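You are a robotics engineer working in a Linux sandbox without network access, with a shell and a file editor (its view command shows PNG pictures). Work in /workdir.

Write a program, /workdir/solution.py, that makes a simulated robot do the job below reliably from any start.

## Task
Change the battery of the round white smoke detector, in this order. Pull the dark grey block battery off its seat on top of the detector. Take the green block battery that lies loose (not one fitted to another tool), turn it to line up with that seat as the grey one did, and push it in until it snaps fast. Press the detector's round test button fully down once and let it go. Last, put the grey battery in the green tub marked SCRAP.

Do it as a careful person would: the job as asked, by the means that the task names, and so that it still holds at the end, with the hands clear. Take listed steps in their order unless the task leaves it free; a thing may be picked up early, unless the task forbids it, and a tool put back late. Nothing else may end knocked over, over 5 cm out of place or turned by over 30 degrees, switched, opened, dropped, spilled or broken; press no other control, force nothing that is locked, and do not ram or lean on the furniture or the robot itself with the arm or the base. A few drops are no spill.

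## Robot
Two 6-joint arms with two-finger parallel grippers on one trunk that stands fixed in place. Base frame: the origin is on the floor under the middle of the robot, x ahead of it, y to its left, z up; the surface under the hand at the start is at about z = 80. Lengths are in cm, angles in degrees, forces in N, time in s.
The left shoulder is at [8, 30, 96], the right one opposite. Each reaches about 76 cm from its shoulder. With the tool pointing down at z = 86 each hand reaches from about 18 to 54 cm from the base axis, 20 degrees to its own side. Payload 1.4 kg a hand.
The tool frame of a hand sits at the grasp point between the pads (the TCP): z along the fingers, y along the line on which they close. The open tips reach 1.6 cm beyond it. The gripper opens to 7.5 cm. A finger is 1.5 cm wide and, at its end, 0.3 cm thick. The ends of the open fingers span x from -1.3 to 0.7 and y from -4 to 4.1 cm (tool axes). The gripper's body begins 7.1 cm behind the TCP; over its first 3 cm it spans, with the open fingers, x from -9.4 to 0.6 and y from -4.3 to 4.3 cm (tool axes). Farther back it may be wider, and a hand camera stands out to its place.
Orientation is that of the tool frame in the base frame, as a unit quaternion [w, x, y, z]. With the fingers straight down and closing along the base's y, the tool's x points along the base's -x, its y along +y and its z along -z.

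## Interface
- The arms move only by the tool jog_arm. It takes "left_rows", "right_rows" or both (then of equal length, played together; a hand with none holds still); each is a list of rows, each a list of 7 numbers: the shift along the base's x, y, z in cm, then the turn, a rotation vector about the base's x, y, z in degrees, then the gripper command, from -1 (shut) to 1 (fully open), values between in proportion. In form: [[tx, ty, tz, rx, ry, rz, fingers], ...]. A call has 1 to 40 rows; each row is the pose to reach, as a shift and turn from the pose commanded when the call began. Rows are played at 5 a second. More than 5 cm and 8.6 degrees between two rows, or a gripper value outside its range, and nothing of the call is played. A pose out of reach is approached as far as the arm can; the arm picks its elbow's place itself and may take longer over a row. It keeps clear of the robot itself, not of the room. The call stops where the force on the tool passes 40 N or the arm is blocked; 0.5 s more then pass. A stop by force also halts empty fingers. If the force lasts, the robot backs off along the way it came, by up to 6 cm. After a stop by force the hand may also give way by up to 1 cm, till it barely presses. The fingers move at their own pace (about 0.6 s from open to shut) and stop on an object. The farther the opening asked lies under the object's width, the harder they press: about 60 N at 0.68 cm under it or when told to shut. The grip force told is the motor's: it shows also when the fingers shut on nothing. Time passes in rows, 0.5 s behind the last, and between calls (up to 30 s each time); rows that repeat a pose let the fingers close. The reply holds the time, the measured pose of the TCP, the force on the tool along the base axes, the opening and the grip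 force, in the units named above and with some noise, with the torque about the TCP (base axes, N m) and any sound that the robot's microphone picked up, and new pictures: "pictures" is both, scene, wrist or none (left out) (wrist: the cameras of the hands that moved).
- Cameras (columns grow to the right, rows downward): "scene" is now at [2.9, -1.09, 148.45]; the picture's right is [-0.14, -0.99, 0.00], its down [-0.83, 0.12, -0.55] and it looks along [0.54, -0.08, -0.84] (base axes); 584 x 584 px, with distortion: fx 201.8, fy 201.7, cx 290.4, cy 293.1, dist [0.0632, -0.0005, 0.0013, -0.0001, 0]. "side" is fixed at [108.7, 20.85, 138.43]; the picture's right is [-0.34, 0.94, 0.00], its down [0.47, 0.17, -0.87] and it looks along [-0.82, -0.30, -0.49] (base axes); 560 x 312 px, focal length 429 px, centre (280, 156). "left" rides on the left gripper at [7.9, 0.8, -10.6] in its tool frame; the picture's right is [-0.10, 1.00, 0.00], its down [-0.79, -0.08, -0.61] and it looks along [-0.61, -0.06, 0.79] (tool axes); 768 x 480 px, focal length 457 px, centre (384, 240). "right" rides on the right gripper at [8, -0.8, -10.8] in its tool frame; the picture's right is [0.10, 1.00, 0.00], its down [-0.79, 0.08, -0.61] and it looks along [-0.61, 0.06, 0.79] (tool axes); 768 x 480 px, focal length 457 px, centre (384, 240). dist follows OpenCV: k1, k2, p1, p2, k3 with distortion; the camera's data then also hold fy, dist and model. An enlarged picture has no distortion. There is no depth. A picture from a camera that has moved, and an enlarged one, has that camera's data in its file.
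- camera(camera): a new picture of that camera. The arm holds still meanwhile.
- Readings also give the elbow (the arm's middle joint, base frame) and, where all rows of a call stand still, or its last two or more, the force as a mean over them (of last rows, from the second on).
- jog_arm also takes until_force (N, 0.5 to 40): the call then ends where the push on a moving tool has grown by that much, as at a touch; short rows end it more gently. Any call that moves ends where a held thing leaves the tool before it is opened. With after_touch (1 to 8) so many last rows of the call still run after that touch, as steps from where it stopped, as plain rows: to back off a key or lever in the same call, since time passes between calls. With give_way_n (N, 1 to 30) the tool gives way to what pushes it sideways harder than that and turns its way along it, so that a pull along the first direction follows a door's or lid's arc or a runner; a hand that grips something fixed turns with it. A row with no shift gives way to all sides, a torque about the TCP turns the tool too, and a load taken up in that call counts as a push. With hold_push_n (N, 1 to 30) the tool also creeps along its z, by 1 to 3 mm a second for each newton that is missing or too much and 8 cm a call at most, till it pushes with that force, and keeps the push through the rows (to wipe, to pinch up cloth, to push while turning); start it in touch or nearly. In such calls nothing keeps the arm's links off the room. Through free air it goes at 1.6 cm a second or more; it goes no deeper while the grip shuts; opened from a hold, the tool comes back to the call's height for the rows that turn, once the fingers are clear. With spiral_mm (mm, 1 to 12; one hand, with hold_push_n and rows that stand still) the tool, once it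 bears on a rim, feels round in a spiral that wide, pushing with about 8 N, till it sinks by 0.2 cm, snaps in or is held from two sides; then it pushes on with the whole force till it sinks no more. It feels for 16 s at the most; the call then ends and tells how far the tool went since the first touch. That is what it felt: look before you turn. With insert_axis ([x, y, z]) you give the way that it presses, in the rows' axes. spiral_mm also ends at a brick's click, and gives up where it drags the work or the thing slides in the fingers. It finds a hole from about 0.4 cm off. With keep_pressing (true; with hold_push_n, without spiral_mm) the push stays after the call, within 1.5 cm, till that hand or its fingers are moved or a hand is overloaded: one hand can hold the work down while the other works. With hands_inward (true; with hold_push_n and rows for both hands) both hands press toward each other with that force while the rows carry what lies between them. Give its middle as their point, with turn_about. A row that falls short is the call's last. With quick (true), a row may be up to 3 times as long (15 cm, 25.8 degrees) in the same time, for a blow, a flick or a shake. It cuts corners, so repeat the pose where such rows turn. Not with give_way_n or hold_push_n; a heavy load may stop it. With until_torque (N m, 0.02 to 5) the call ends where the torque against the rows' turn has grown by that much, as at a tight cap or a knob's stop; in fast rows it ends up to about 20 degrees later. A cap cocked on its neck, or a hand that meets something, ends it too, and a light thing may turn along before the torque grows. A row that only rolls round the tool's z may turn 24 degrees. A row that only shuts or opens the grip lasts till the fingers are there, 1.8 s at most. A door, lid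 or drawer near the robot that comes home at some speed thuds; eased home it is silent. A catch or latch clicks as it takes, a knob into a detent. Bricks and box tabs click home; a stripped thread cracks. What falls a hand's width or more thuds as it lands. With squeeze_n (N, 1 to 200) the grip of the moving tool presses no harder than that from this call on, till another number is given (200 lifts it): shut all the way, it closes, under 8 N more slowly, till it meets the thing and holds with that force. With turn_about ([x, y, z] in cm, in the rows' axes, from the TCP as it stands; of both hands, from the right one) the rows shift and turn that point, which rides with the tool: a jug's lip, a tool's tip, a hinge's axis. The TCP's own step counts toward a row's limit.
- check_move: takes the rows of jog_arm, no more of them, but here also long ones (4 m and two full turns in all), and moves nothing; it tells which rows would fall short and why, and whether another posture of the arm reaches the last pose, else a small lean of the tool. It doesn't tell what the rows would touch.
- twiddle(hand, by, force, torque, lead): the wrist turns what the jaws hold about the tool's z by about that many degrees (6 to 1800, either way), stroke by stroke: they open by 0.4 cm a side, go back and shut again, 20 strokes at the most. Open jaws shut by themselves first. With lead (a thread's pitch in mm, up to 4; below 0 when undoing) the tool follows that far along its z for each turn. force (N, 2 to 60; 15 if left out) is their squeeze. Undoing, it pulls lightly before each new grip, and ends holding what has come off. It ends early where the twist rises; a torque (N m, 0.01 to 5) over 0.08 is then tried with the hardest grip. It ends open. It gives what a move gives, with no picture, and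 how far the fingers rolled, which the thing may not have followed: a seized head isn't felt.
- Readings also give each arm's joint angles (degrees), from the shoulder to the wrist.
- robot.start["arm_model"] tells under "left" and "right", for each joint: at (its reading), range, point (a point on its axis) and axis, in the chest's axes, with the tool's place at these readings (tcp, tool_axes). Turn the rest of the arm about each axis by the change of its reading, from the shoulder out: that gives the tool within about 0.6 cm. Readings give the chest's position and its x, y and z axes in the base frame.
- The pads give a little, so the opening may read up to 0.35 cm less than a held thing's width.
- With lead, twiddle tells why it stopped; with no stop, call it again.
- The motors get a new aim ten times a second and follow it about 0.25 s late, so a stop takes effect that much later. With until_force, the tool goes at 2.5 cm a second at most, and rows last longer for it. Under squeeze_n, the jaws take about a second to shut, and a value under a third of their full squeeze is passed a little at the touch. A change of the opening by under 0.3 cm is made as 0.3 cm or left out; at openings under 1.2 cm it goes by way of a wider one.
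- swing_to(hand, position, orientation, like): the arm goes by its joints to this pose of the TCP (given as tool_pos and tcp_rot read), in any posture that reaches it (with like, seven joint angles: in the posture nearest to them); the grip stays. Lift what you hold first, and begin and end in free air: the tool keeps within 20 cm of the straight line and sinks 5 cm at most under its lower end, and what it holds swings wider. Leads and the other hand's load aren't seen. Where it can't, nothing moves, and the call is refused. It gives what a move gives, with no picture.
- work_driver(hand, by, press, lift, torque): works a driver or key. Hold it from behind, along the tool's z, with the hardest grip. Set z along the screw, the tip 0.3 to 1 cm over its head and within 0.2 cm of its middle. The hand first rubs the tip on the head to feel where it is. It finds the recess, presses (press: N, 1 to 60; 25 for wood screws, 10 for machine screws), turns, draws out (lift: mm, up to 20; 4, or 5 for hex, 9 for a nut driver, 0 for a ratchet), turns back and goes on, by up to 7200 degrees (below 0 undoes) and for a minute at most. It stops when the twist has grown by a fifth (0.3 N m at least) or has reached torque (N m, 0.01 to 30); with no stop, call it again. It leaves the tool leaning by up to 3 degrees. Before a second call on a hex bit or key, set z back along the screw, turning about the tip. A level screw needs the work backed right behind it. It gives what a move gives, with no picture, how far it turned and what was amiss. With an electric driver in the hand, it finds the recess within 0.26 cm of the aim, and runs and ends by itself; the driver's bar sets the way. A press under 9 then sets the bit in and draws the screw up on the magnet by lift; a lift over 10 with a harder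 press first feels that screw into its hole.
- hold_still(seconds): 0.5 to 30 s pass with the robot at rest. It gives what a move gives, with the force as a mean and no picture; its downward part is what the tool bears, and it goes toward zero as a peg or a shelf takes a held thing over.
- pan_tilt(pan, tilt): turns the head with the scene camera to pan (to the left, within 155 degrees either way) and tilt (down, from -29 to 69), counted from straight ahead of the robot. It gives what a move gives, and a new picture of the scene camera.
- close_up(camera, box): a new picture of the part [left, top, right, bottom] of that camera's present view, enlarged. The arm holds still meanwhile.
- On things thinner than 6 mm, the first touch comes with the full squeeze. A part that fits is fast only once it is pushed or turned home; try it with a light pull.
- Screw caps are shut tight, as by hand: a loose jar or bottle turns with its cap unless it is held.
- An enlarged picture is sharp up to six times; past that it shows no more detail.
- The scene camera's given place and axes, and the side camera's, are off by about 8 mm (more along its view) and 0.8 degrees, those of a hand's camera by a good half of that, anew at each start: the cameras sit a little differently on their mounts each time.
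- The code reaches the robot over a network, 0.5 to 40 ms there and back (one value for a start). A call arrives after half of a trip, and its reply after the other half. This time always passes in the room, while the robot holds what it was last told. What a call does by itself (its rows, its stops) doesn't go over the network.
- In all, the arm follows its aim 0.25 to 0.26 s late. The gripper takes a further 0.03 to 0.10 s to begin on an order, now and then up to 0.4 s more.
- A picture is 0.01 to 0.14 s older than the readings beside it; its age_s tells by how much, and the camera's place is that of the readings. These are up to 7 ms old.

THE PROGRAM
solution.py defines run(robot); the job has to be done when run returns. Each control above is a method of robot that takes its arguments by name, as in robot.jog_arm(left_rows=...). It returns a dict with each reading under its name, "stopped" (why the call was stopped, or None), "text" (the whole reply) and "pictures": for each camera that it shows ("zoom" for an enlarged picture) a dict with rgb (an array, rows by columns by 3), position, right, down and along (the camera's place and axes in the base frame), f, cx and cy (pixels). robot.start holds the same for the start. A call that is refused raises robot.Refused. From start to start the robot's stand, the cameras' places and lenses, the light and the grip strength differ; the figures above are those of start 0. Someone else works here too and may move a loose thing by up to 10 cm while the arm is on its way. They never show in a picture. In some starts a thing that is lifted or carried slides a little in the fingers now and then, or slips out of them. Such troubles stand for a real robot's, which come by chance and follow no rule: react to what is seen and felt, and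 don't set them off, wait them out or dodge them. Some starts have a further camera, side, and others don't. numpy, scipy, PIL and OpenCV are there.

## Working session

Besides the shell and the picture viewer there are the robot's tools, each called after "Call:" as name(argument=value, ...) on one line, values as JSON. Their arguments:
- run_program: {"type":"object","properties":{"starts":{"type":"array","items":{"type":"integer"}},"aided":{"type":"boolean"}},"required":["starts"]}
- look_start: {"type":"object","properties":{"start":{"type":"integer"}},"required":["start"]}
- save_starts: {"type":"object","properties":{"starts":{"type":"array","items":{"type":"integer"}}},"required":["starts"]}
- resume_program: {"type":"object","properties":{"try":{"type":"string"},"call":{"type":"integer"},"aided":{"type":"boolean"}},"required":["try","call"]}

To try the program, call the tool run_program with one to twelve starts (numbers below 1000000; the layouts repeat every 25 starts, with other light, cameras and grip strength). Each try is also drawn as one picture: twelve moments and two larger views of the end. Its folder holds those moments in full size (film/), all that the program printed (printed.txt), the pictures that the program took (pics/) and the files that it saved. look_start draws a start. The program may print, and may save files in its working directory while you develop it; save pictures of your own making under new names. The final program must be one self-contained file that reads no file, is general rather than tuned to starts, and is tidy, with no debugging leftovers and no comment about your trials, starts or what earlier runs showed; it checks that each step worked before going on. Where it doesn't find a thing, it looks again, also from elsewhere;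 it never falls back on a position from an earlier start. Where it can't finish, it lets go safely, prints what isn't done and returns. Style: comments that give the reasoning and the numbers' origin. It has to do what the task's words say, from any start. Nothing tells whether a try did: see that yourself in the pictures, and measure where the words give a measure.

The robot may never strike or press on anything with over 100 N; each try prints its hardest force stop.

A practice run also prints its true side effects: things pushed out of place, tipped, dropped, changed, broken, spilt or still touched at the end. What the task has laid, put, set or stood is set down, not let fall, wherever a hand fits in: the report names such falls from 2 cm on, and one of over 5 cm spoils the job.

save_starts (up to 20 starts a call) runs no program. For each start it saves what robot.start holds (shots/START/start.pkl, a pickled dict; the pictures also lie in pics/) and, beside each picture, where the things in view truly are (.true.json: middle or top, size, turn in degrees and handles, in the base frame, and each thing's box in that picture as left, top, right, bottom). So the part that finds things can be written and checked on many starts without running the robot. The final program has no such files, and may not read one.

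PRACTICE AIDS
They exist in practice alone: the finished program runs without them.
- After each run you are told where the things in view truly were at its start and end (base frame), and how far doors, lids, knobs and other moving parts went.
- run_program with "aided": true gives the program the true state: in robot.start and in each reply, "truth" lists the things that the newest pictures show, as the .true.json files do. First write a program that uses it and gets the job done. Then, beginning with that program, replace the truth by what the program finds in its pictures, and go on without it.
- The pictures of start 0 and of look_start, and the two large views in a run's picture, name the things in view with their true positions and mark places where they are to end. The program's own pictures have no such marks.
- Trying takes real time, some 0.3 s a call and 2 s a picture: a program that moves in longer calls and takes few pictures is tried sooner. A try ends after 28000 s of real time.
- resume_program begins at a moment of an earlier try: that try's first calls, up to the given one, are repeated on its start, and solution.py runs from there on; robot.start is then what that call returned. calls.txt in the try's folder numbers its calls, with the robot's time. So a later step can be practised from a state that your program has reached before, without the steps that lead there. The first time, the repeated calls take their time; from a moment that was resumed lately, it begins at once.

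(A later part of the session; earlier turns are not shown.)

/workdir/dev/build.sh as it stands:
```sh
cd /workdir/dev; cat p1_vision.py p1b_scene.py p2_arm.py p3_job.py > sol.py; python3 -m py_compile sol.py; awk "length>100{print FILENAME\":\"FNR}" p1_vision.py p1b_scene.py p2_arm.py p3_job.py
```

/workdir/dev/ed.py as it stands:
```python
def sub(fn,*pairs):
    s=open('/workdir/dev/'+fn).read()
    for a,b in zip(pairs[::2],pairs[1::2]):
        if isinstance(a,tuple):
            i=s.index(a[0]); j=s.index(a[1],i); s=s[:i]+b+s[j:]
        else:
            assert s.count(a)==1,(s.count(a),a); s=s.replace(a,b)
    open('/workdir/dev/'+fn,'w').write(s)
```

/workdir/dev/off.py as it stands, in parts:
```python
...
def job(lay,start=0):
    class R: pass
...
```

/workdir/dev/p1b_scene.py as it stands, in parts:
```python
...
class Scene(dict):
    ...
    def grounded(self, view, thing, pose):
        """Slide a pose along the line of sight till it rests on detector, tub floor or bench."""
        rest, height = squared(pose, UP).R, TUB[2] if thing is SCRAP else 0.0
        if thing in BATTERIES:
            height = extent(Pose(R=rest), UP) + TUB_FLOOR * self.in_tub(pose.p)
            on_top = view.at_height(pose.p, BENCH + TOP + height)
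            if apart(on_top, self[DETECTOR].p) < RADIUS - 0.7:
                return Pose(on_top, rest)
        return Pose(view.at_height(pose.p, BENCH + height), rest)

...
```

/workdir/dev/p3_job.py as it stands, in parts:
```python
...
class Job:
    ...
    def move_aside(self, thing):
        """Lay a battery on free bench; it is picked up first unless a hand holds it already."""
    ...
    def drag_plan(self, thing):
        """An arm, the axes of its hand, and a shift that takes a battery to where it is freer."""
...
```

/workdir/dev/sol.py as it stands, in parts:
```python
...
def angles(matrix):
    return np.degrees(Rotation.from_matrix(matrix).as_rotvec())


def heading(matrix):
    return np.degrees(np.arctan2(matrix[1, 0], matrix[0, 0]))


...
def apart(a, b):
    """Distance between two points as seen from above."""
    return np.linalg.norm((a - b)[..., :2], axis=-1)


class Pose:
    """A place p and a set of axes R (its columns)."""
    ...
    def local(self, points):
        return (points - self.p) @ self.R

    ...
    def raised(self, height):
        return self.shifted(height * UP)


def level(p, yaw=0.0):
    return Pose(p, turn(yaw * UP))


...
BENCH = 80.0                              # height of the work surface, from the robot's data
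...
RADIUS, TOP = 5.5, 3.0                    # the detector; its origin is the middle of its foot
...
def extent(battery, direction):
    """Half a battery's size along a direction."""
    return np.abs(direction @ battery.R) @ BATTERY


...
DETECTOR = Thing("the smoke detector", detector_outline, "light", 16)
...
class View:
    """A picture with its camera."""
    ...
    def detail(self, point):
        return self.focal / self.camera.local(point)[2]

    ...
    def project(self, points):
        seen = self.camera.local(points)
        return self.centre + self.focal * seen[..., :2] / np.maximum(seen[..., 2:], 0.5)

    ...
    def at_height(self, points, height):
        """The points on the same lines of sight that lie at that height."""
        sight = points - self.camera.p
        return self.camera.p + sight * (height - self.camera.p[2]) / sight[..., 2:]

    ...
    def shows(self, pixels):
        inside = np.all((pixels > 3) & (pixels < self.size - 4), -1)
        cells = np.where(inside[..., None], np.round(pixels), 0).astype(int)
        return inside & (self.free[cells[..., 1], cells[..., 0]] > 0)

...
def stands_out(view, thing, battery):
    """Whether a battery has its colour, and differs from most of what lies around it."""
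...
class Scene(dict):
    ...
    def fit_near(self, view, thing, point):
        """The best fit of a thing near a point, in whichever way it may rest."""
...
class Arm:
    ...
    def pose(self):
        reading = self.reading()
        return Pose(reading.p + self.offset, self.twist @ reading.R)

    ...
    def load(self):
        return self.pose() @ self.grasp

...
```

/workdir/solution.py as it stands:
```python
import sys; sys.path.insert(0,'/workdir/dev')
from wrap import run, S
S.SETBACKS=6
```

View /workdir/view/a.jpg

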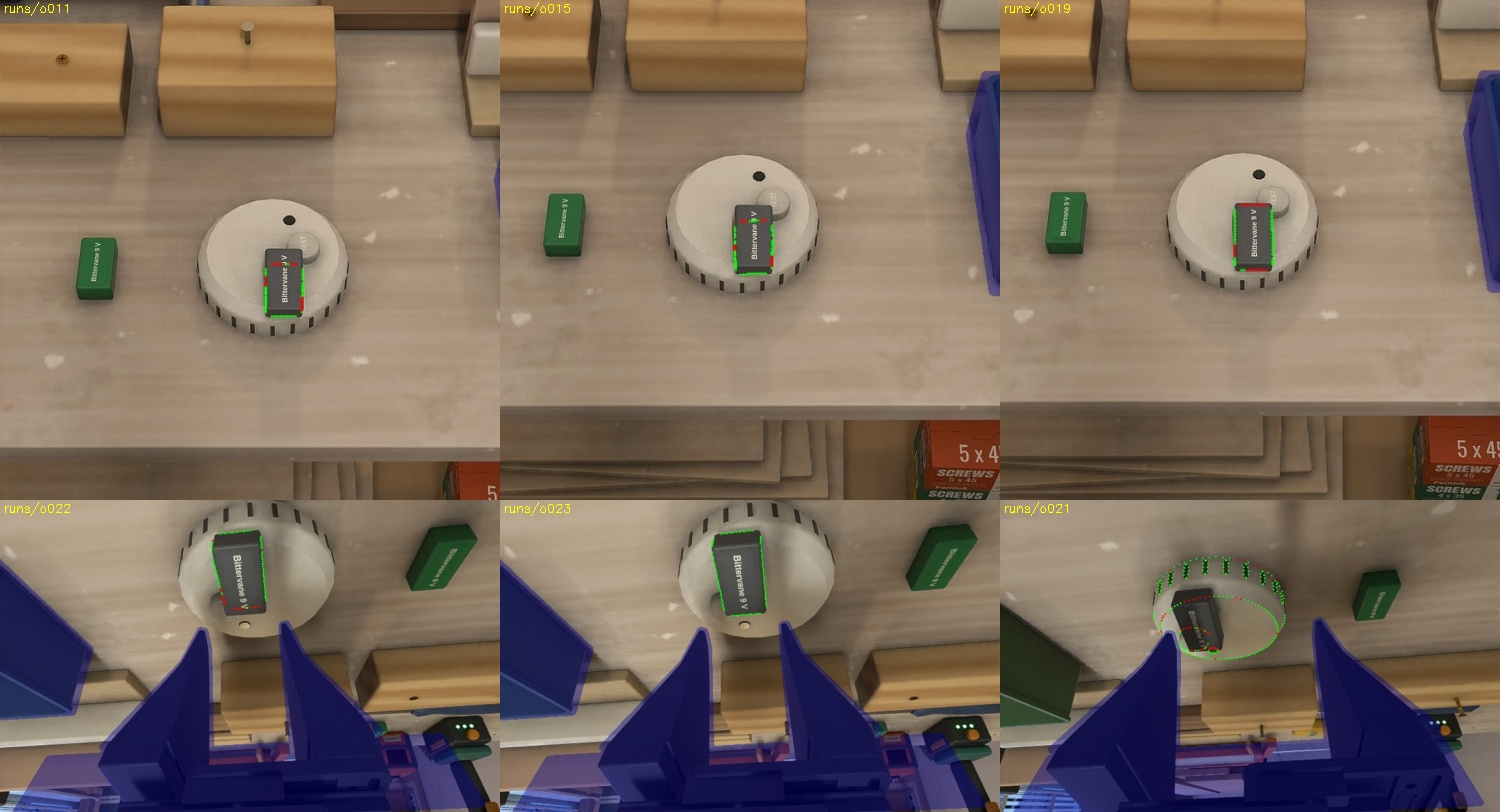

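```bash
cd /workdir; cat dev/p1_vision.py | sed -n 1,470p
```

```text
"""Change the battery of a smoke detector, test it, and scrap the old battery.

The detector stands loose, so the right hand pins it while the left pulls the grey battery off.
The left hand parks that battery on the bench, fits the green one and presses the button; the
right hand, the only one that reaches the tub, then sets the grey battery down in it.

The arms' readings are some millimetres and degrees off, while the seat forgives about 2 mm and
3 degrees. So the head camera only tells where to look, and every grasp and fit is steered by
outlines that are matched in the hand's own camera. Lengths are in cm, angles in degrees.
"""
import re
from collections import namedtuple

import cv2
import numpy as np
from scipy.spatial.transform import Rotation

# ------------------------------------------------------------------------------------ geometry

AHEAD, LEFT, UP = np.eye(3)


def unit(v):
    return v / np.linalg.norm(v, axis=-1, keepdims=True)


def turn(vector):
    return Rotation.from_rotvec(np.radians(vector)).as_matrix()


def angles(matrix):
    return np.degrees(Rotation.from_matrix(matrix).as_rotvec())


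def heading(matrix):
    return np.degrees(np.arctan2(matrix[1, 0], matrix[0, 0]))


def between(a, b):
    """The angle between two directions."""
    return np.degrees(np.arctan2(np.linalg.norm(np.cross(a, b)), a @ b))


def apart(a, b):
    """Distance between two points as seen from above."""
    return np.linalg.norm((a - b)[..., :2], axis=-1)


class Pose:
    """A place p and a set of axes R (its columns)."""

    def __init__(self, p=(0, 0, 0), R=np.eye(3)):
        self.p, self.R = np.array(p, float), R

    def __matmul__(self, other):
        return Pose(self.points(other.p), self.R @ other.R)

    def __add__(self, step):
        """Shifted and turned in place by six numbers, as in a row of jog_arm."""
        return Pose(self.p + step[:3], turn(step[3:]) @ self.R)

    def __sub__(self, other):
        return np.r_[self.p - other.p, angles(self.R @ other.R.T)]

    def is_near(self, other, distance, angle):
        step = self - other
        return np.linalg.norm(step[:3]) < distance and np.linalg.norm(step[3:]) < angle

    def inverse(self):
        return Pose(-self.p @ self.R, self.R.T)

    def points(self, local):
        return np.asarray(local) @ self.R.T + self.p

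    def local(self, points):
        return (points - self.p) @ self.R

    def shifted(self, shift):
        return Pose(self.p + shift, self.R)

    def raised(self, height):
        return self.shifted(height * UP)


def level(p, yaw=0.0):
    return Pose(p, turn(yaw * UP))


# -------------------------------------------------------------------------------------- shapes
# Sizes are those of the parts themselves, measured in calibrated close-ups. An outline is a
# function of the eye's place in the part's axes. It gives edge points as rows of (point,
# direction of the edge, outward direction), and for each whether its inside is surely darker.

BENCH = 80.0                              # height of the work surface, from the robot's data
BATTERY = np.array([2.3, 1.3, 0.85])      # half sizes; its origin is its middle
TUB = np.array([7.2, 10.2, 3.5])          # half sizes at the rim; its origin is its middle
INSIDE = TUB - (0.5, 0.5, 0.0)            # ... and within its walls
TUB_FLOOR = 0.3                           # thickness
RADIUS, TOP = 5.5, 3.0                    # the detector; its origin is the middle of its foot
SEAT = Pose((0.0, 2.0, 3.95))             # a battery that has snapped fast, in those axes
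BUTTON = np.array([0.0, -2.2, 3.9])       # middle of the button's top
BUTTON_RADIUS = 1.19
LAMP = np.array([2.785, -1.193, TOP])
TIP = 1.57                                # the finger tips lie this far beyond the TCP
# A finger's outline for its own camera, down the back and up the pad (y counts from the pad).
FINGER = np.array([[0.79, 1.32, -3.03], [0.67, 0.70, -1.22], [0.61, 0.25, TIP],
                   [0.53, 0.0, TIP], [-0.62, 0.0, TIP], [-2.84, 0.0, -1.39]])
FINGER_ROOT = np.array([[1.0, 2.4, -5.7], [1.1, 0.0, -7.1], [-7.0, 0.0, -7.1]])
RACKS = np.array([(x, y, z) for x, z in ((1, -6), (1, -8)) for y in (-6, 6)])    # that drive them


def corners(half):
    return half * (2 * np.array(list(np.ndindex(2, 2, 2))) - 1)


def extent(battery, direction):
    """Half a battery's size along a direction."""
    return np.abs(direction @ battery.R) @ BATTERY


def squared(battery, direction):
    """A battery turned as little as brings one of its faces square to a direction."""
    face = max(np.r_[battery.R.T, -battery.R.T], key=lambda axis: axis @ direction)
    swing = between(face, direction) * unit(np.cross(face, direction) + 1e-12)
    return Pose(battery.p, turn(swing) @ battery.R)


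def line(start, end, outward, step):
    count = max(2, int(np.linalg.norm(end - start) / step))
    points = start + np.outer((np.arange(count) + 0.5) / count, end - start)
    return np.stack(np.broadcast_arrays(points, unit(end - start), outward), 1)


def ring(middle, radius, count):
    angle = (np.arange(count) + 0.5) * 2 * np.pi / count
    outward = np.c_[np.cos(angle), np.sin(angle), np.zeros(count)]
    return np.stack([middle + radius * outward, np.cross(UP, outward), outward], 1)


def box_edges(eye, half, rounding, step, graze=0.0, axes=(0, 1, 2)):
    """A box's outline: the edges that have one face turned to the eye and the other away.

    A face counts as turned away unless the sine of the eye's angle over it passes graze.
    """
    core, limit, edges = half - rounding, half + graze * np.linalg.norm(eye), []
    for a in axes:
        b, c, along = (a + 1) % 3, (a + 2) % 3, np.eye(3)[a]
        for sign_b, sign_c in ((-1, -1), (-1, 1), (1, -1), (1, 1)):
            if (sign_b * eye[b] > limit[b]) != (sign_c * eye[c] > limit[c]):
                middle = np.zeros(3)
                middle[[b, c]] = sign_b * core[b], sign_c * core[c]
                outward = unit(np.cross(along, middle - eye))
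                outward *= np.sign(outward @ middle)
                middle += rounding * outward
                span = (core[a] - 0.1) * along
                edges.append(line(middle - span, middle + span, outward, step))
    return np.concatenate(edges)


def joined(dark, either=()):
    edges = np.concatenate([*dark, *either])
    return edges, np.arange(len(edges)) < sum(map(len, dark))


def battery_outline(eye):
    """A face seen at under 9 degrees mirrors the bench and loses its own colour."""
    return joined([box_edges(eye, BATTERY, 0.25, 0.12, graze=0.15)])


def tub_outline(eye):
    """Of each wall the rim, or the foot where its outside shows; without the round corners."""
    edges = []
    for outward in (AHEAD, LEFT, -AHEAD, -LEFT):
        middle, span = TUB * (outward + UP), (TUB - 1.3) * np.cross(UP, outward)
        if unit(eye - middle) @ outward > 0.23:
            middle = TUB * (outward - UP) - 0.5 * outward      # the rim stands out over the foot
        edges.append(line(middle - span, middle + span, outward, 0.6))
    return joined(edges)


def detector_outline(eye):
    """The 24 dark vent slots show in any light; lamp and button tell which way it is turned."""
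    def facing(edges, slope=0.0):
        return np.sum(unit(eye - edges[:, 0]) * unit(edges[:, 2] + slope * UP), 1)

    slots = []
    for k in range(24):
        slot = level((0, 0, 0), 15 * k) @ Pose((5.545, 0, 0.985))
        seen_from = slot.local(eye)
        if unit(seen_from)[0] > 0.15:
            edges = box_edges(seen_from, np.array([0.04, 0.15, 0.595]), 0.0, 0.25, axes=(1, 2))
            edges = edges @ slot.R.T
            edges[:, 0] += slot.p
            slots.append(edges)
    rim = ring(TOP * UP, 4.785, 96)
    shoulder = ring(1.93 * UP, 5.478, 96)
    shoulder = shoulder[(facing(shoulder) < 0) & (facing(shoulder, 0.65) > 0.1)]
    foot = ring(0 * UP, 5.485, 72)
    foot = foot[facing(foot) > 0.15]
    # Of the lamp and the button, the foot shows on the near side and the top on the far side.
    lamp = ring(LAMP, 0.426, 20)
    lamp[facing(lamp) < 0, 0, 2] += 0.09
    button = ring(np.r_[BUTTON[:2], TOP], BUTTON_RADIUS, 32)
    far = facing(button) < 0
    grazed = unit(np.cross(button[:, 1], button[:, 0] + 0.8 * UP - eye))
    grazed *= np.sign(np.sum(grazed * (button[:, 2] + UP), 1))[:, None]
    button[far, 0] += ((BUTTON[2] - TOP - 0.2) * UP + 0.2 * (grazed - button[:, 2]))[far]
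    return joined([*slots, lamp], [rim, shoulder, foot, button])


def finger_points(points, side, opening):
    return (points + LEFT * opening / 2) * [1, side, 1]


def open_fingers_outline(_eye):
    edges = []
    for side in (-1, 1):
        points = finger_points(FINGER, side, 7.5)
        outward = np.array([LEFT * side, LEFT * side, AHEAD + UP, -LEFT * side, -LEFT * side])
        edges += [line(*row, 0.12) for row in zip(points, points[1:], outward)]
    return joined(edges)


# channel: what sets it off from its surroundings; detail: pixels a cm at which it is sought.
Thing = namedtuple("Thing", "name outline channel detail")
DETECTOR = Thing("the smoke detector", detector_outline, "light", 16)
OLD = Thing("the grey battery", battery_outline, "light", 16)
NEW = Thing("the green battery", battery_outline, "green", 16)
SCRAP = Thing("the scrap tub", tub_outline, "green", 6)
BATTERIES = OLD, NEW
FINGERS = Thing("the fingers", open_fingers_outline, "light", 30)

# -------------------------------------------------------------------------------------- vision

# shown: the part of an outline that is in view; share: how much of that part was found.
Fit = namedtuple("Fit", "pose shown share")
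CLUTTER = 0.4     # the share that stray edges give, and that a hidden part is credited with
GOOD = 0.55       # ... that confirms a thing where it is expected
SURE = 0.85       # ... and that no wrong pose reaches
FAINT = 0.012     # a slope that grain and wood texture reach by themselves
COLOURED = 0.5    # the "colour" of the tub's floor; the grey battery's is under 0.2


class View:
    """A picture with its camera."""

    def __init__(self, rgb, camera, focal, centre):
        self.rgb, self.camera, self.focal, self.centre = rgb, camera, focal, centre
        self.size = np.array(rgb.shape[1::-1])
        r, g, b = cv2.split(cv2.GaussianBlur(rgb.astype(np.float32), (0, 0), 0.7))
        # Logarithm and ratios make the edges' strength independent of the light. In each
        # channel the thing sought is the darker side; "colour" sets grey off from green and copper.
        colour = 5 * (np.maximum(g, 0.8 * r) - b) / (r + g + b + 15)
        self.channels = {"light": np.log(0.3 * r + 0.55 * g + 0.15 * b + 40),
                         "green": -3 * (g - 0.65 * r - 0.35 * b) / (r + g + b + 60),
                         "colour": np.minimum(colour, COLOURED)}
        self.free = np.ones(rgb.shape[:2], np.uint8)

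    @classmethod
    def of(cls, picture, correction=Pose()):
        axes = np.c_[picture["right"], picture["down"], picture["along"]]
        camera = Pose(picture["position"], Rotation.from_matrix(axes).as_matrix())
        centre = np.array([picture["cx"], picture["cy"]]) - 0.5
        return cls(np.asarray(picture["rgb"]), correction @ camera, picture["f"], centre)

    def detail(self, point):
        return self.focal / self.camera.local(point)[2]

    def reduced(self, point, detail):
        """The same view with no more than so many pixels a cm at that point."""
        scale = detail / self.detail(point)
        if not 0 < scale < 0.9:
            return self
        rgb, free = (cv2.resize(image, None, fx=scale, fy=scale, interpolation=cv2.INTER_AREA)
                     for image in (self.rgb, self.free))
        view = View(rgb, self.camera, self.focal * scale, (self.centre + 0.5) * scale - 0.5)
        view.free = free
        return view

    def project(self, points):
        seen = self.camera.local(points)
        return self.centre + self.focal * seen[..., :2] / np.maximum(seen[..., 2:], 0.5)

    def ray(self, pixel):
        return unit(self.camera.R @ np.r_[(pixel - self.centre) / self.focal, 1])

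    def at_height(self, points, height):
        """The points on the same lines of sight that lie at that height."""
        sight = points - self.camera.p
        return self.camera.p + sight * (height - self.camera.p[2]) / sight[..., 2:]

    def box_around(self, points):
        """A box of the picture's own shape, and within it, that shows these points."""
        pixels = np.clip(self.project(points), 0, self.size)
        low, high = pixels.min(0), pixels.max(0)
        span = self.size * np.clip(np.max((high - low) / self.size), 1 / 6, 1)
        low = np.clip((low + high - span) / 2, 0, self.size - span)
        return [int(v) for v in np.r_[low, low + span]]

    def hide(self, points, all_but=False):
        """Leave out what lies behind this convex body, or all but that; with 4 pixels to spare."""
        hull = cv2.convexHull(np.round(self.project(points)).astype(np.int32))
        body = cv2.fillConvexPoly(np.zeros_like(self.free), hull, 1)
        self.free[body != all_but] = 0
        cv2.polylines(self.free, [hull], True, 0, 8)

    def shows(self, pixels):
        inside = np.all((pixels > 3) & (pixels < self.size - 4), -1)
        cells = np.where(inside[..., None], np.round(pixels), 0).astype(int)
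        return inside & (self.free[cells[..., 1], cells[..., 0]] > 0)

    def sample(self, channel, pixels):
        pixels = pixels.astype(np.float32)
        return cv2.remap(self.channels[channel], pixels[..., 0], pixels[..., 1],
                         cv2.INTER_LINEAR, borderMode=cv2.BORDER_REPLICATE)

    def outline(self, thing, pose):
        """A thing's edge points: in space, in the picture, outward there, and if dark inside."""
        edges, dark = thing.outline(pose.local(self.camera.p))
        points, along, outward = np.swapaxes(edges @ pose.R.T, 0, 1)
        points = points + pose.p
        pixels = self.project(points)
        normals = unit(self.project(points + 0.01 * along) - pixels)[:, ::-1] * [-1, 1]
        flipped = np.sum(normals * (self.project(points + 0.01 * outward) - pixels), 1) < 0
        normals[flipped] *= -1
        return points, pixels, normals, dark


def search(view, thing, guesses, radius):
    """Slide each guess's outline over the picture by up to radius; the poses, best match first.

    Only the edges' directions count, not their contrast. Each has 2 pixels of play, so it is
    enough to try every second pixel.
    """
    view = view.reduced(guesses[0].p, thing.detail)
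    smooth = cv2.GaussianBlur(view.channels[thing.channel], (0, 0), 1.0)
    slope = np.dstack([cv2.Sobel(smooth, cv2.CV_32F, *order) / 8 for order in ((1, 0), (0, 1))])
    slope /= np.linalg.norm(slope, axis=2, keepdims=True) + 0.02
    reach = int(radius * view.detail(guesses[0].p) / 2) + 1
    maps = {}
    for sector, dark in np.ndindex(16, 2):
        match = slope @ np.float32([np.cos(sector * np.pi / 8), np.sin(sector * np.pi / 8)])
        match = (np.maximum(match, 0) if dark else np.abs(match)) ** 3 * view.free
        match = cv2.dilate(match, np.ones((5, 5), np.uint8))
        match = np.where(view.free, match, np.float32(CLUTTER))[::2, ::2]
        maps[sector, dark] = np.pad(match - match.mean(), 2 * reach)
    found, width = [], 2 * reach + 1
    for guess in guesses:
        _, pixels, normals, dark = view.outline(thing, guess)
        sectors = np.round(np.arctan2(normals[:, 1], normals[:, 0]) * 8 / np.pi).astype(int) % 16
        total = np.zeros((width, width), np.float32)
        for (u, v), *key in zip(np.round(pixels / 2).astype(int) + reach, sectors, dark):
            window = maps[tuple(key)][v:v + width, u:u + width]
            if min(u, v) >= 0 and window.shape == total.shape:
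                total += window
        shift = 2 * (np.array(np.unravel_index(total.argmax(), total.shape))[::-1] - reach)
        # A shift in the picture is a swing about the camera.
        sight = guess.p - view.camera.p
        swing = turn(np.degrees(np.cross(unit(sight), view.ray(view.project(guess.p) + shift))))
        found.append((total.max() / len(pixels),
                      Pose(view.camera.p + swing @ sight, swing @ guess.R)))
    return [pose for _, pose in sorted(found, key=lambda item: -item[0])]


def nearest_edges(view, channel, pixels, normals, dark, reach):
    """For each outline point, how far out (in pixels) the picture's edge lies, and its slope."""
    steps = np.arange(-reach - 2, reach + 3)
    across = pixels[:, None] + steps[:, None] * normals[:, None]
    along = normals[:, None, ::-1] * [-1, 1]
    profile = np.mean([view.sample(channel, across + k * along) for k in (-2, 0, 2)], 0)
    slope = (profile[:, 2:] - profile[:, :-2]) / 2
    slope = np.where(dark[:, None], slope, np.abs(slope))
    before, here, after, steps = slope[:, :-2], slope[:, 1:-1], slope[:, 2:], steps[2:-2]
    peaks = np.where((here >= before) & (here > after) & (here > 0), here, 0)
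    best = np.argmax(peaks * np.exp(-(steps / reach) ** 2), 1)
    rows = np.arange(len(best))
    before, here, after, peak = (table[rows, best] for table in (before, here, after, peaks))
    fraction = 0.5 * (before - after) / np.minimum(before - 2 * here + after, -1e-9)
    return steps[best] + np.clip(fraction, -1, 1), peak


def refine(view, thing, start, spread, expected=None):
    """Pull a pose onto the picture's edges by robust least squares.

    spread (3 x cm, 3 x degrees) is how far the pose may be from the expected one (or else from
    the start); it holds what the picture leaves open.
    """
    pose, expected, prior = start, expected or start, np.diag(1 / np.square(spread))
    for reach in (12, 8, 6, 4, 3, 3):
        outline = view.outline(thing, pose)
        shown = view.shows(outline[1])
        if shown.mean() < 0.25:
            return Fit(start, 0.0, 0.0)
        points, pixels, normals, dark = (part[shown] for part in outline)
        offset, slope = nearest_edges(view, thing.channel, pixels, normals, dark, reach)
        moves = np.concatenate([np.tile(np.eye(3)[:, None], (1, len(points), 1)),
                                np.radians(np.cross(np.eye(3)[:, None], points - pose.p))])
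        effect = np.sum((view.project(points + 1e-3 * moves) - pixels) * normals, 2).T / 1e-3
        step = np.zeros(6)
        for scatter in np.linspace(reach / 2, max(reach / 5, 0.8), 4):
            outlying = ((offset - effect @ step) / scatter) ** 2
            weight = slope ** 2 / (slope ** 2 + FAINT ** 2) / (2 * scatter * (1 + outlying)) ** 2
            step = np.linalg.solve(effect.T @ (weight[:, None] * effect) + prior,
                                   effect.T @ (weight * offset) + prior @ (expected - pose))
        pose = pose + step
    found = (np.abs(offset - effect @ step) < 1.5) & (slope > FAINT)
    return Fit(pose, shown.mean(), found.mean())


def best(fits):
    return max(fits, key=lambda fit: fit.shown * (fit.share - CLUTTER))


def polish(view, thing, starts, spread, guess):
    """The best fit from these starts: judged at a set detail, then placed at the picture's own."""
    coarse = view.reduced(guess.p, 1.5 * thing.detail)
    fit = best(refine(coarse, thing, start, spread, guess) for start in starts)
    fine = view.reduced(guess.p, 8 * thing.detail)
    return fit._replace(pose=refine(fine, thing, fit.pose, spread, guess).pose)


def locate(view, thing, guess, spread, radius):
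    """Find a thing within radius of a guess, in all six degrees of freedom."""
    draws = np.random.default_rng(0).normal(size=(60, 6)) * spread
    starts = search(view, thing, [guess] + [guess + draw for draw in draws], radius)[:4]
    return polish(view, thing, [guess, *starts], spread, guess)
```

```bash
cd /workdir; ls runs/069_start117/pics | head -60; cat dev/t20.py | head -50; cat dev/off.py
```

```text
000_left.json
000_left.png
000_right.json
000_right.png
000_scene.json
000_scene.png
000_side.json
000_side.png
001_scene.json
001_scene.png
007_zoom.json
007_zoom.png
008_zoom.json
008_zoom.png
009_zoom.json
009_zoom.png
010_zoom.json
010_zoom.png
011_zoom.json
011_zoom.png
014_right.json
014_right.png
018_right.json
018_right.png
029_left.json
029_left.png
032_left.json
032_left.png
054_zoom.json
054_zoom.png
055_zoom.json
055_zoom.png
056_zoom.json
056_zoom.png
058_zoom.json
058_zoom.png
059_zoom.json
059_zoom.png
060_zoom.json
060_zoom.png
062_zoom.json
062_zoom.png
063_zoom.json
063_zoom.png
064_zoom.json
064_zoom.png
065_zoom.json
065_zoom.png
066_zoom.json
066_zoom.png
068_zoom.json
068_zoom.png
069_zoom.json
069_zoom.png
070_zoom.json
070_zoom.png
071_zoom.json
071_zoom.png
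074_left.json
074_left.png
"""slot aliasing test on saved first looks"""
import sys,pickle,glob,json,os,re,time; sys.path.insert(0,'/workdir/dev')
import numpy as np, sol as S, off, cv2
from multiprocessing import Pool
from scipy.spatial.transform import Rotation as Rot
def pic(f):
    d=json.load(open(f[:-4]+'.json')); d['rgb']=cv2.imread(f)[:,:,::-1].copy(); return d
def one(run):
    st=int(run.split('start')[-1]); k=st%25; lay=1 if k==24 else k%4
    j,d=off.job(lay); out=[]; rng=np.random.default_rng(st)
    nominal={a.name:a.whole.camera for a in j.arms}
    def put(a,p,w):
        T=S.View.of(p).camera@nominal[a.name].inverse(); q=Rot.from_matrix(T.R).as_quat()
        j.link.readings={**j.link.readings,a.name+'_tool_pos':list(T.p),a.name+'_tcp_rot':[q[3],*q[:3]],a.name+'_width':w}
    for a in j.arms:
        p=pic(f'{run}/pics/000_{a.name}.png'); put(a,p,7.5); a.mount=S.Fit(S.Pose(),0,0); a.take_in(p)
    R=sorted(glob.glob(run+'/pics/*_right.png'))[1:3]; L=sorted(glob.glob(run+'/pics/*_left.png'))[1:2]
    for a,f,w in ((j.right,R[0],7.5),(j.right,R[1],0.),(j.left,L[0],7.5)):
        p=pic(f); put(a,p,w); j.link.call=lambda c,**k: {'pictures':{a.name:p}}
        def setk(K): j.scene[S.DETECTOR]=K; j.scene[S.OLD]=j.scene.seat(); j.scene[S.NEW]=K@S.level((0,13,.85))
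        setk(S.level(d)); ref=j.scene.fit_detector(a.look(),None,S.VAGUE)
        bs=S.refine(a.look(),S.OLD,ref.pose@S.SEAT,S.NEAR)
        res=[]
        for yaw in (-9,9):
            K=S.level(np.r_[ref.pose.p[:2]+rng.normal(0,1.2,2),ref.pose.p[2]+rng.normal(0,.8)],S.heading(ref.pose.R)+yaw); setk(K)
            t=time.time(); new=j.scene.fit_detector(a.look(),None,S.VAGUE); t=time.time()-t
            v=a.look(); v.hide(j.scene[S.OLD].points(S.corners(S.BATTERY+.2))); old=S.locate(v,S.DETECTOR,K,S.VAGUE,3.5)
            res.append((S.heading(ref.pose.R.T@old.pose.R),S.heading(ref.pose.R.T@new.pose.R),np.linalg.norm(new.pose.p-ref.pose.p),new.share,t))
        out.append((run[-12:],f[-13:],ref.share,bs.share,bs.shown,S.heading(ref.pose.R),np.array(res)))
    return out
if __name__=='__main__':
    runs=sorted(glob.glob('/workdir/runs/059_*')+glob.glob('/workdir/runs/06[01567]_*'))
    O=sum(Pool().map(one,runs),[])
    for k,n in enumerate(('right','right pin','left')):
        A=np.concatenate([o[6] for o in O[k::3]]); print(n,len(A),'old aliased',(abs(A[:,0])>7).sum(),'new aliased',(abs(A[:,1])>7).sum(),'max dpos',A[:,2].max().round(2),'min share',A[:,3].min().round(2),'time',A[:,4].mean().round(2),'min battery share',min(o[3] for o in O[k::3]))
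    for o in O:
        if (abs(o[6][:,1])>7).any() or o[3]<.7 or o[6][:,2].max()>.3 or o[6][:,3].min()<.62: print(o[:2],np.array(o[2:6]),o[6].ravel())
"""offline Job for planner tests"""
import sys,pickle; sys.path.insert(0,'/workdir/dev')
import numpy as np, sol as S
np.set_printoptions(precision=2,suppress=True,linewidth=200)
LAY=[(50,10),(50,0),(45,5),(50,5)]
def job(lay,start=0):
    class R: pass
    r=R(); r.start=pickle.load(open(f'/workdir/shots/{start}/start.pkl','rb'))
    j=S.Job.__new__(S.Job); j.link=S.Link(r); j.arms=j.left,j.right=S.Arm(j.link,'left'),S.Arm(j.link,'right')
    j.scene=S.Scene(); d=np.array((*LAY[lay],80.)); j.front=d[0]-8
    j.scene[S.DETECTOR]=S.level(d); j.scene[S.SCRAP]=S.level(d+(2,-28,3.5)); j.scene[S.NEW]=j.scene.seat(); j.scene[S.OLD]=S.level(d+(-1,-10,.85))
    j.pulled=j.snapped=j.pressed=True; j.scrapped=False
    return j,d
```

```bash
cd /workdir/dev; cat > t22.py <<'E'
"""head fits of a battery that lies on the detector"""
import sys,json; sys.path.insert(0,'/workdir/dev')
import numpy as np, sol as S, off, cv2
def pic(f):
    d=json.load(open(f[:-4]+'.json')); d['rgb']=cv2.imread(f)[:,:,::-1].copy(); return d
j,d=off.job(1)
j.scene[S.DETECTOR]=S.level((49.45,.19,80)); j.scene[S.SCRAP]=S.level((51.4,-27.9,83.5))
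for n in (56,58,59,60,62,63,64,65,66,68,69,70,71):
    p=pic(f'/workdir/runs/069_start117/pics/{n:03d}_zoom.png')
    for point in ((49.4,2.2,83.9),(46.4,-.6,82.3),(46.1,-.6,83.85)):
        v=S.View.of(p)
        if not v.shows(v.project(np.array(point))) or v.detail(np.array(point))<10: continue
        f=j.scene.fit_near(v,S.OLD,np.array(point))
        print(n,point,round(f.share,2),round(f.shown,2),f.pose.p,S.angles(f.pose.R),S.stands_out(v,S.OLD,f.pose))
E
python3 t22.py
```

```text
58 (49.4, 2.2, 83.9) 0.86 1.0 [46.51 -0.62 82.3 ] [ 0.05 90.   -0.05] True
58 (46.4, -0.6, 82.3) 0.92 1.0 [46.39 -0.62 82.3 ] [ 0.04 90.   -0.04] True
58 (46.1, -0.6, 83.85) 0.86 1.0 [46.51 -0.62 82.3 ] [ 0.05 90.   -0.05] True
59 (49.4, 2.2, 83.9) 0.93 1.0 [45.54 -0.62 85.3 ] [ 0.29 90.   -0.29] True
59 (46.4, -0.6, 82.3) 0.88 1.0 [46.4  -0.61 82.3 ] [-2.5  89.97  2.5 ] True
59 (46.1, -0.6, 83.85) 0.87 1.0 [46.64 -0.65 82.3 ] [ 0.19 90.   -0.19] True
62 (49.4, 2.2, 83.9) 0.91 1.0 [46.13 -0.6  83.85] [0.   0.   0.93] True
62 (46.4, -0.6, 82.3) 0.98 1.0 [46.15 -0.59 83.85] [ 0.    0.   -0.48] True
62 (46.1, -0.6, 83.85) 0.87 1.0 [46.11 -0.6  83.85] [ 0.   -0.    0.03] True
64 (49.4, 2.2, 83.9) 0.86 1.0 [46.26 -0.61 83.85] [-0.    0.    0.17] True
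64 (46.4, -0.6, 82.3) 0.88 1.0 [46.45 -0.59 82.3 ] [-2.03 89.98  2.03] True
64 (46.1, -0.6, 83.85) 0.98 1.0 [46.14 -0.6  83.85] [0.  0.  0.3] True
65 (49.4, 2.2, 83.9) 0.93 1.0 [45.54 -0.62 85.3 ] [ 0.27 90.   -0.27] True
65 (46.4, -0.6, 82.3) 0.87 1.0 [46.45 -0.63 82.3 ] [-0.09 90.    0.09] True
65 (46.1, -0.6, 83.85) 0.88 1.0 [46.14 -0.6  83.85] [0.   0.   0.35] True
68 (49.4, 2.2, 83.9) 0.93 1.0 [45.53 -0.62 85.3 ] [ 0.68 90.   -0.68] True
68 (46.4, -0.6, 82.3) 0.99 1.0 [46.15 -0.59 83.85] [ 0.    0.   -0.55] True
68 (46.1, -0.6, 83.85) 0.87 1.0 [46.11 -0.6  83.85] [ 0.   -0.    0.03] True
70 (49.4, 2.2, 83.9) 0.97 1.0 [46.1  -0.6  83.85] [ 0.   -0.    0.17] True
70 (46.4, -0.6, 82.3) 0.98 1.0 [46.12 -0.6  83.85] [ 0.   -0.    0.14] True
70 (46.1, -0.6, 83.85) 0.97 1.0 [46.1  -0.6  83.85] [ 0.   -0.    0.17] True
71 (49.4, 2.2, 83.9) 0.86 1.0 [45.72 -0.58 85.3 ] [-2.46 89.98  2.46] True
71 (46.4, -0.6, 82.3) 0.89 1.0 [46.4  -0.62 82.3 ] [-2.32 89.98  2.32] True
71 (46.1, -0.6, 83.85) 0.88 1.0 [46.14 -0.6  83.85] [0.   0.   0.34] True
```

```bash
cd /workdir/dev; cat > /tmp/e.py <<'E'
from ed import sub
sub('p1b_scene.py','''            on_top = view.at_height(pose.p, BENCH + TOP + height)
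            if apart(on_top, self[DETECTOR].p) < RADIUS - 0.7:
                return Pose(on_top, rest)
''','''            on_top, below = (view.at_height(pose.p, BENCH + base + height) for base in (TOP, 0))
            if min(apart(on_top, self[DETECTOR].p), apart(below, self[DETECTOR].p)) < RADIUS - 0.7:
                return Pose(on_top, rest)
''')
E
PYTHONPATH=. python3 /tmp/e.py; sh build.sh; python3 t22.py | awk '{print}' | head -30; cat t14.py | head -40
```

```text
58 (49.4, 2.2, 83.9) 0.86 1.0 [44.55 -0.59 85.3 ] [ 0.05 90.   -0.05] True
58 (46.4, -0.6, 82.3) 0.86 1.0 [44.56 -0.59 85.3 ] [-0.01 90.    0.01] True
58 (46.1, -0.6, 83.85) 0.86 1.0 [44.55 -0.59 85.3 ] [ 0.05 90.   -0.05] True
59 (49.4, 2.2, 83.9) 0.93 1.0 [45.54 -0.62 85.3 ] [ 0.29 90.   -0.29] True
59 (46.4, -0.6, 82.3) 0.92 1.0 [44.44 -0.57 85.3 ] [-0.03 90.    0.03] True
59 (46.1, -0.6, 83.85) 0.92 1.0 [44.68 -0.56 85.3 ] [-0.02 90.    0.02] True
62 (49.4, 2.2, 83.9) 0.91 1.0 [46.13 -0.6  83.85] [0.   0.   0.93] True
62 (46.4, -0.6, 82.3) 0.98 1.0 [46.15 -0.59 83.85] [ 0.    0.   -0.48] True
62 (46.1, -0.6, 83.85) 0.87 1.0 [46.11 -0.6  83.85] [ 0.   -0.    0.03] True
64 (49.4, 2.2, 83.9) 0.86 1.0 [46.26 -0.61 83.85] [-0.    0.    0.17] True
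64 (46.4, -0.6, 82.3) 0.98 1.0 [46.14 -0.6  83.85] [0.   0.   0.29] True
64 (46.1, -0.6, 83.85) 0.98 1.0 [46.14 -0.6  83.85] [0.  0.  0.3] True
65 (49.4, 2.2, 83.9) 0.93 1.0 [45.54 -0.62 85.3 ] [ 0.27 90.   -0.27] True
65 (46.4, -0.6, 82.3) 0.91 1.0 [44.68 -0.57 85.3 ] [ 0.5 90.  -0.5] True
65 (46.1, -0.6, 83.85) 0.88 1.0 [46.14 -0.6  83.85] [0.   0.   0.35] True
68 (49.4, 2.2, 83.9) 0.93 1.0 [45.53 -0.62 85.3 ] [ 0.68 90.   -0.68] True
68 (46.4, -0.6, 82.3) 0.99 1.0 [46.15 -0.59 83.85] [ 0.    0.   -0.55] True
68 (46.1, -0.6, 83.85) 0.87 1.0 [46.11 -0.6  83.85] [ 0.   -0.    0.03] True
70 (49.4, 2.2, 83.9) 0.97 1.0 [46.1  -0.6  83.85] [ 0.   -0.    0.17] True
70 (46.4, -0.6, 82.3) 0.98 1.0 [46.12 -0.6  83.85] [ 0.   -0.    0.14] True
70 (46.1, -0.6, 83.85) 0.97 1.0 [46.1  -0.6  83.85] [ 0.   -0.    0.17] True
71 (49.4, 2.2, 83.9) 0.86 1.0 [45.72 -0.58 85.3 ] [-2.46 89.98  2.46] True
71 (46.4, -0.6, 82.3) 0.92 1.0 [44.44 -0.57 85.3 ] [-0.07 90.    0.07] True
71 (46.1, -0.6, 83.85) 0.88 1.0 [46.14 -0.6  83.85] [0.   0.   0.34] True
from off import *
from multiprocessing import Pool
class Done(Exception): pass
def one(a):
    lay,yaw,x=a; j,d=job(lay); row=''
    def pick(arm,t,w): raise Done(arm.name[0].upper() if arm is j.left else 'm')
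    j.pick=pick
    def drag(t):
        p=j.drag_plan(t); raise Done('d' if p[0] is j.right else 'D')
    j.drag_clear=drag
    for y in np.arange(-1,-16.1,-1.5):
        b=S.level(d+(x,y,.85),yaw); j.scene[S.OLD]=b
        edge=np.concatenate([S.line(p,q,S.UP,.3)[:,0] for p,q in zip(S.corners(S.BATTERY)[[0,2,6,4]],S.corners(S.BATTERY)[[2,6,4,0]])])
        if j.scene.gap(b.points(edge),S.OLD)<1e-6: row+=' '; continue
        w=j.way_to_take(j.right,S.OLD,b)
        if w: row+='.' if w.axis==1 else 'o'; continue
        try: j.move_aside(S.OLD)
        except Done as e: row+=str(e)
        except S.Setback: row+='X'
    return row
if __name__=='__main__':
  xs=range(7,-8,-3)
  with Pool() as p:
    for yaw in (0,30,90):
        R=p.map(one,[(lay,yaw,x) for x in xs for lay in range(4)])
        print('yaw',yaw)
        for i,x in enumerate(xs): print(f'{x:4d}',*R[4*i:4*i+4],sep=' | ')
```

```bash
cd /workdir/dev; cat > t23.py <<'E'
"""plans for a battery that lies on the detector"""
from off import *
from multiprocessing import Pool
from collections import Counter
class Done(Exception): pass
def one(seed):
    rng=np.random.default_rng(seed); lay=seed%4; j,d=job(lay); thing=(S.OLD,S.NEW)[seed//4%2]; st=seed//8%3
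    if thing is S.OLD: j.scene[S.NEW]=S.level(d+(0,13,.85))
    else: j.scene[S.OLD]=S.level(d+(-8,-10,.85))
    def pick(arm,t,w): raise Done(arm.name[0].upper())
    j.pick=pick
    def drag(t):
        p=j.drag_plan(t); raise Done('drag')
    j.drag_clear=drag
    while 1:
        r=5.0*np.sqrt(rng.random()); a=rng.random()*6.283; xy=np.array([r*np.cos(a),r*np.sin(a),0])
        b=S.level(d+xy,rng.uniform(-180,180))@S.STANCES[st]; b=b.raised(3+S.extent(b,S.UP))
        bt=b.local(d+S.BUTTON-(0,0,.3))
        if np.linalg.norm(np.maximum(np.abs(bt)-S.BATTERY,0))>1.1 or seed%5==0: break
    j.scene[thing]=b
    try: j.move_aside(thing); res='?'
    except Done as e: res=str(e)
    except S.Setback: res='X'
    return thing.name[4:9],st,res,lay,xy[:2].round(1),round(S.heading(b.R@S.STANCES[st].R.T))
if __name__=='__main__':
    with Pool() as p: R=p.map(one,range(480),4)
    for k,v in sorted(Counter(r[:3] for r in R).items()): print(k,v)
    for r in R:
        if r[2] in ('X','drag'): print(r)
E
time python3 t23.py
```

```text
('green', 0, 'L') 78
('green', 0, 'R') 2
('green', 1, 'L') 71
('green', 1, 'R') 9
('green', 2, 'L') 73
('green', 2, 'R') 7
('grey ', 0, 'L') 79
('grey ', 0, 'R') 1
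('grey ', 1, 'L') 79
('grey ', 1, 'R') 1
('grey ', 2, 'L') 78
('grey ', 2, 'R') 2
real	3m34.873s
user	7m0.878s
sys	0m2.155s
```

```bash
cd /workdir; cat dev/exp_tubdrop.py; cp dev/exp_tubdrop.py solution.py
```

```text
import sys; sys.path.insert(0,'/workdir/dev')
import wrap, scen
from wrap import S
def run(robot): wrap.run(robot,lambda r: scen.tub_drops(S.Job(r),3))
```

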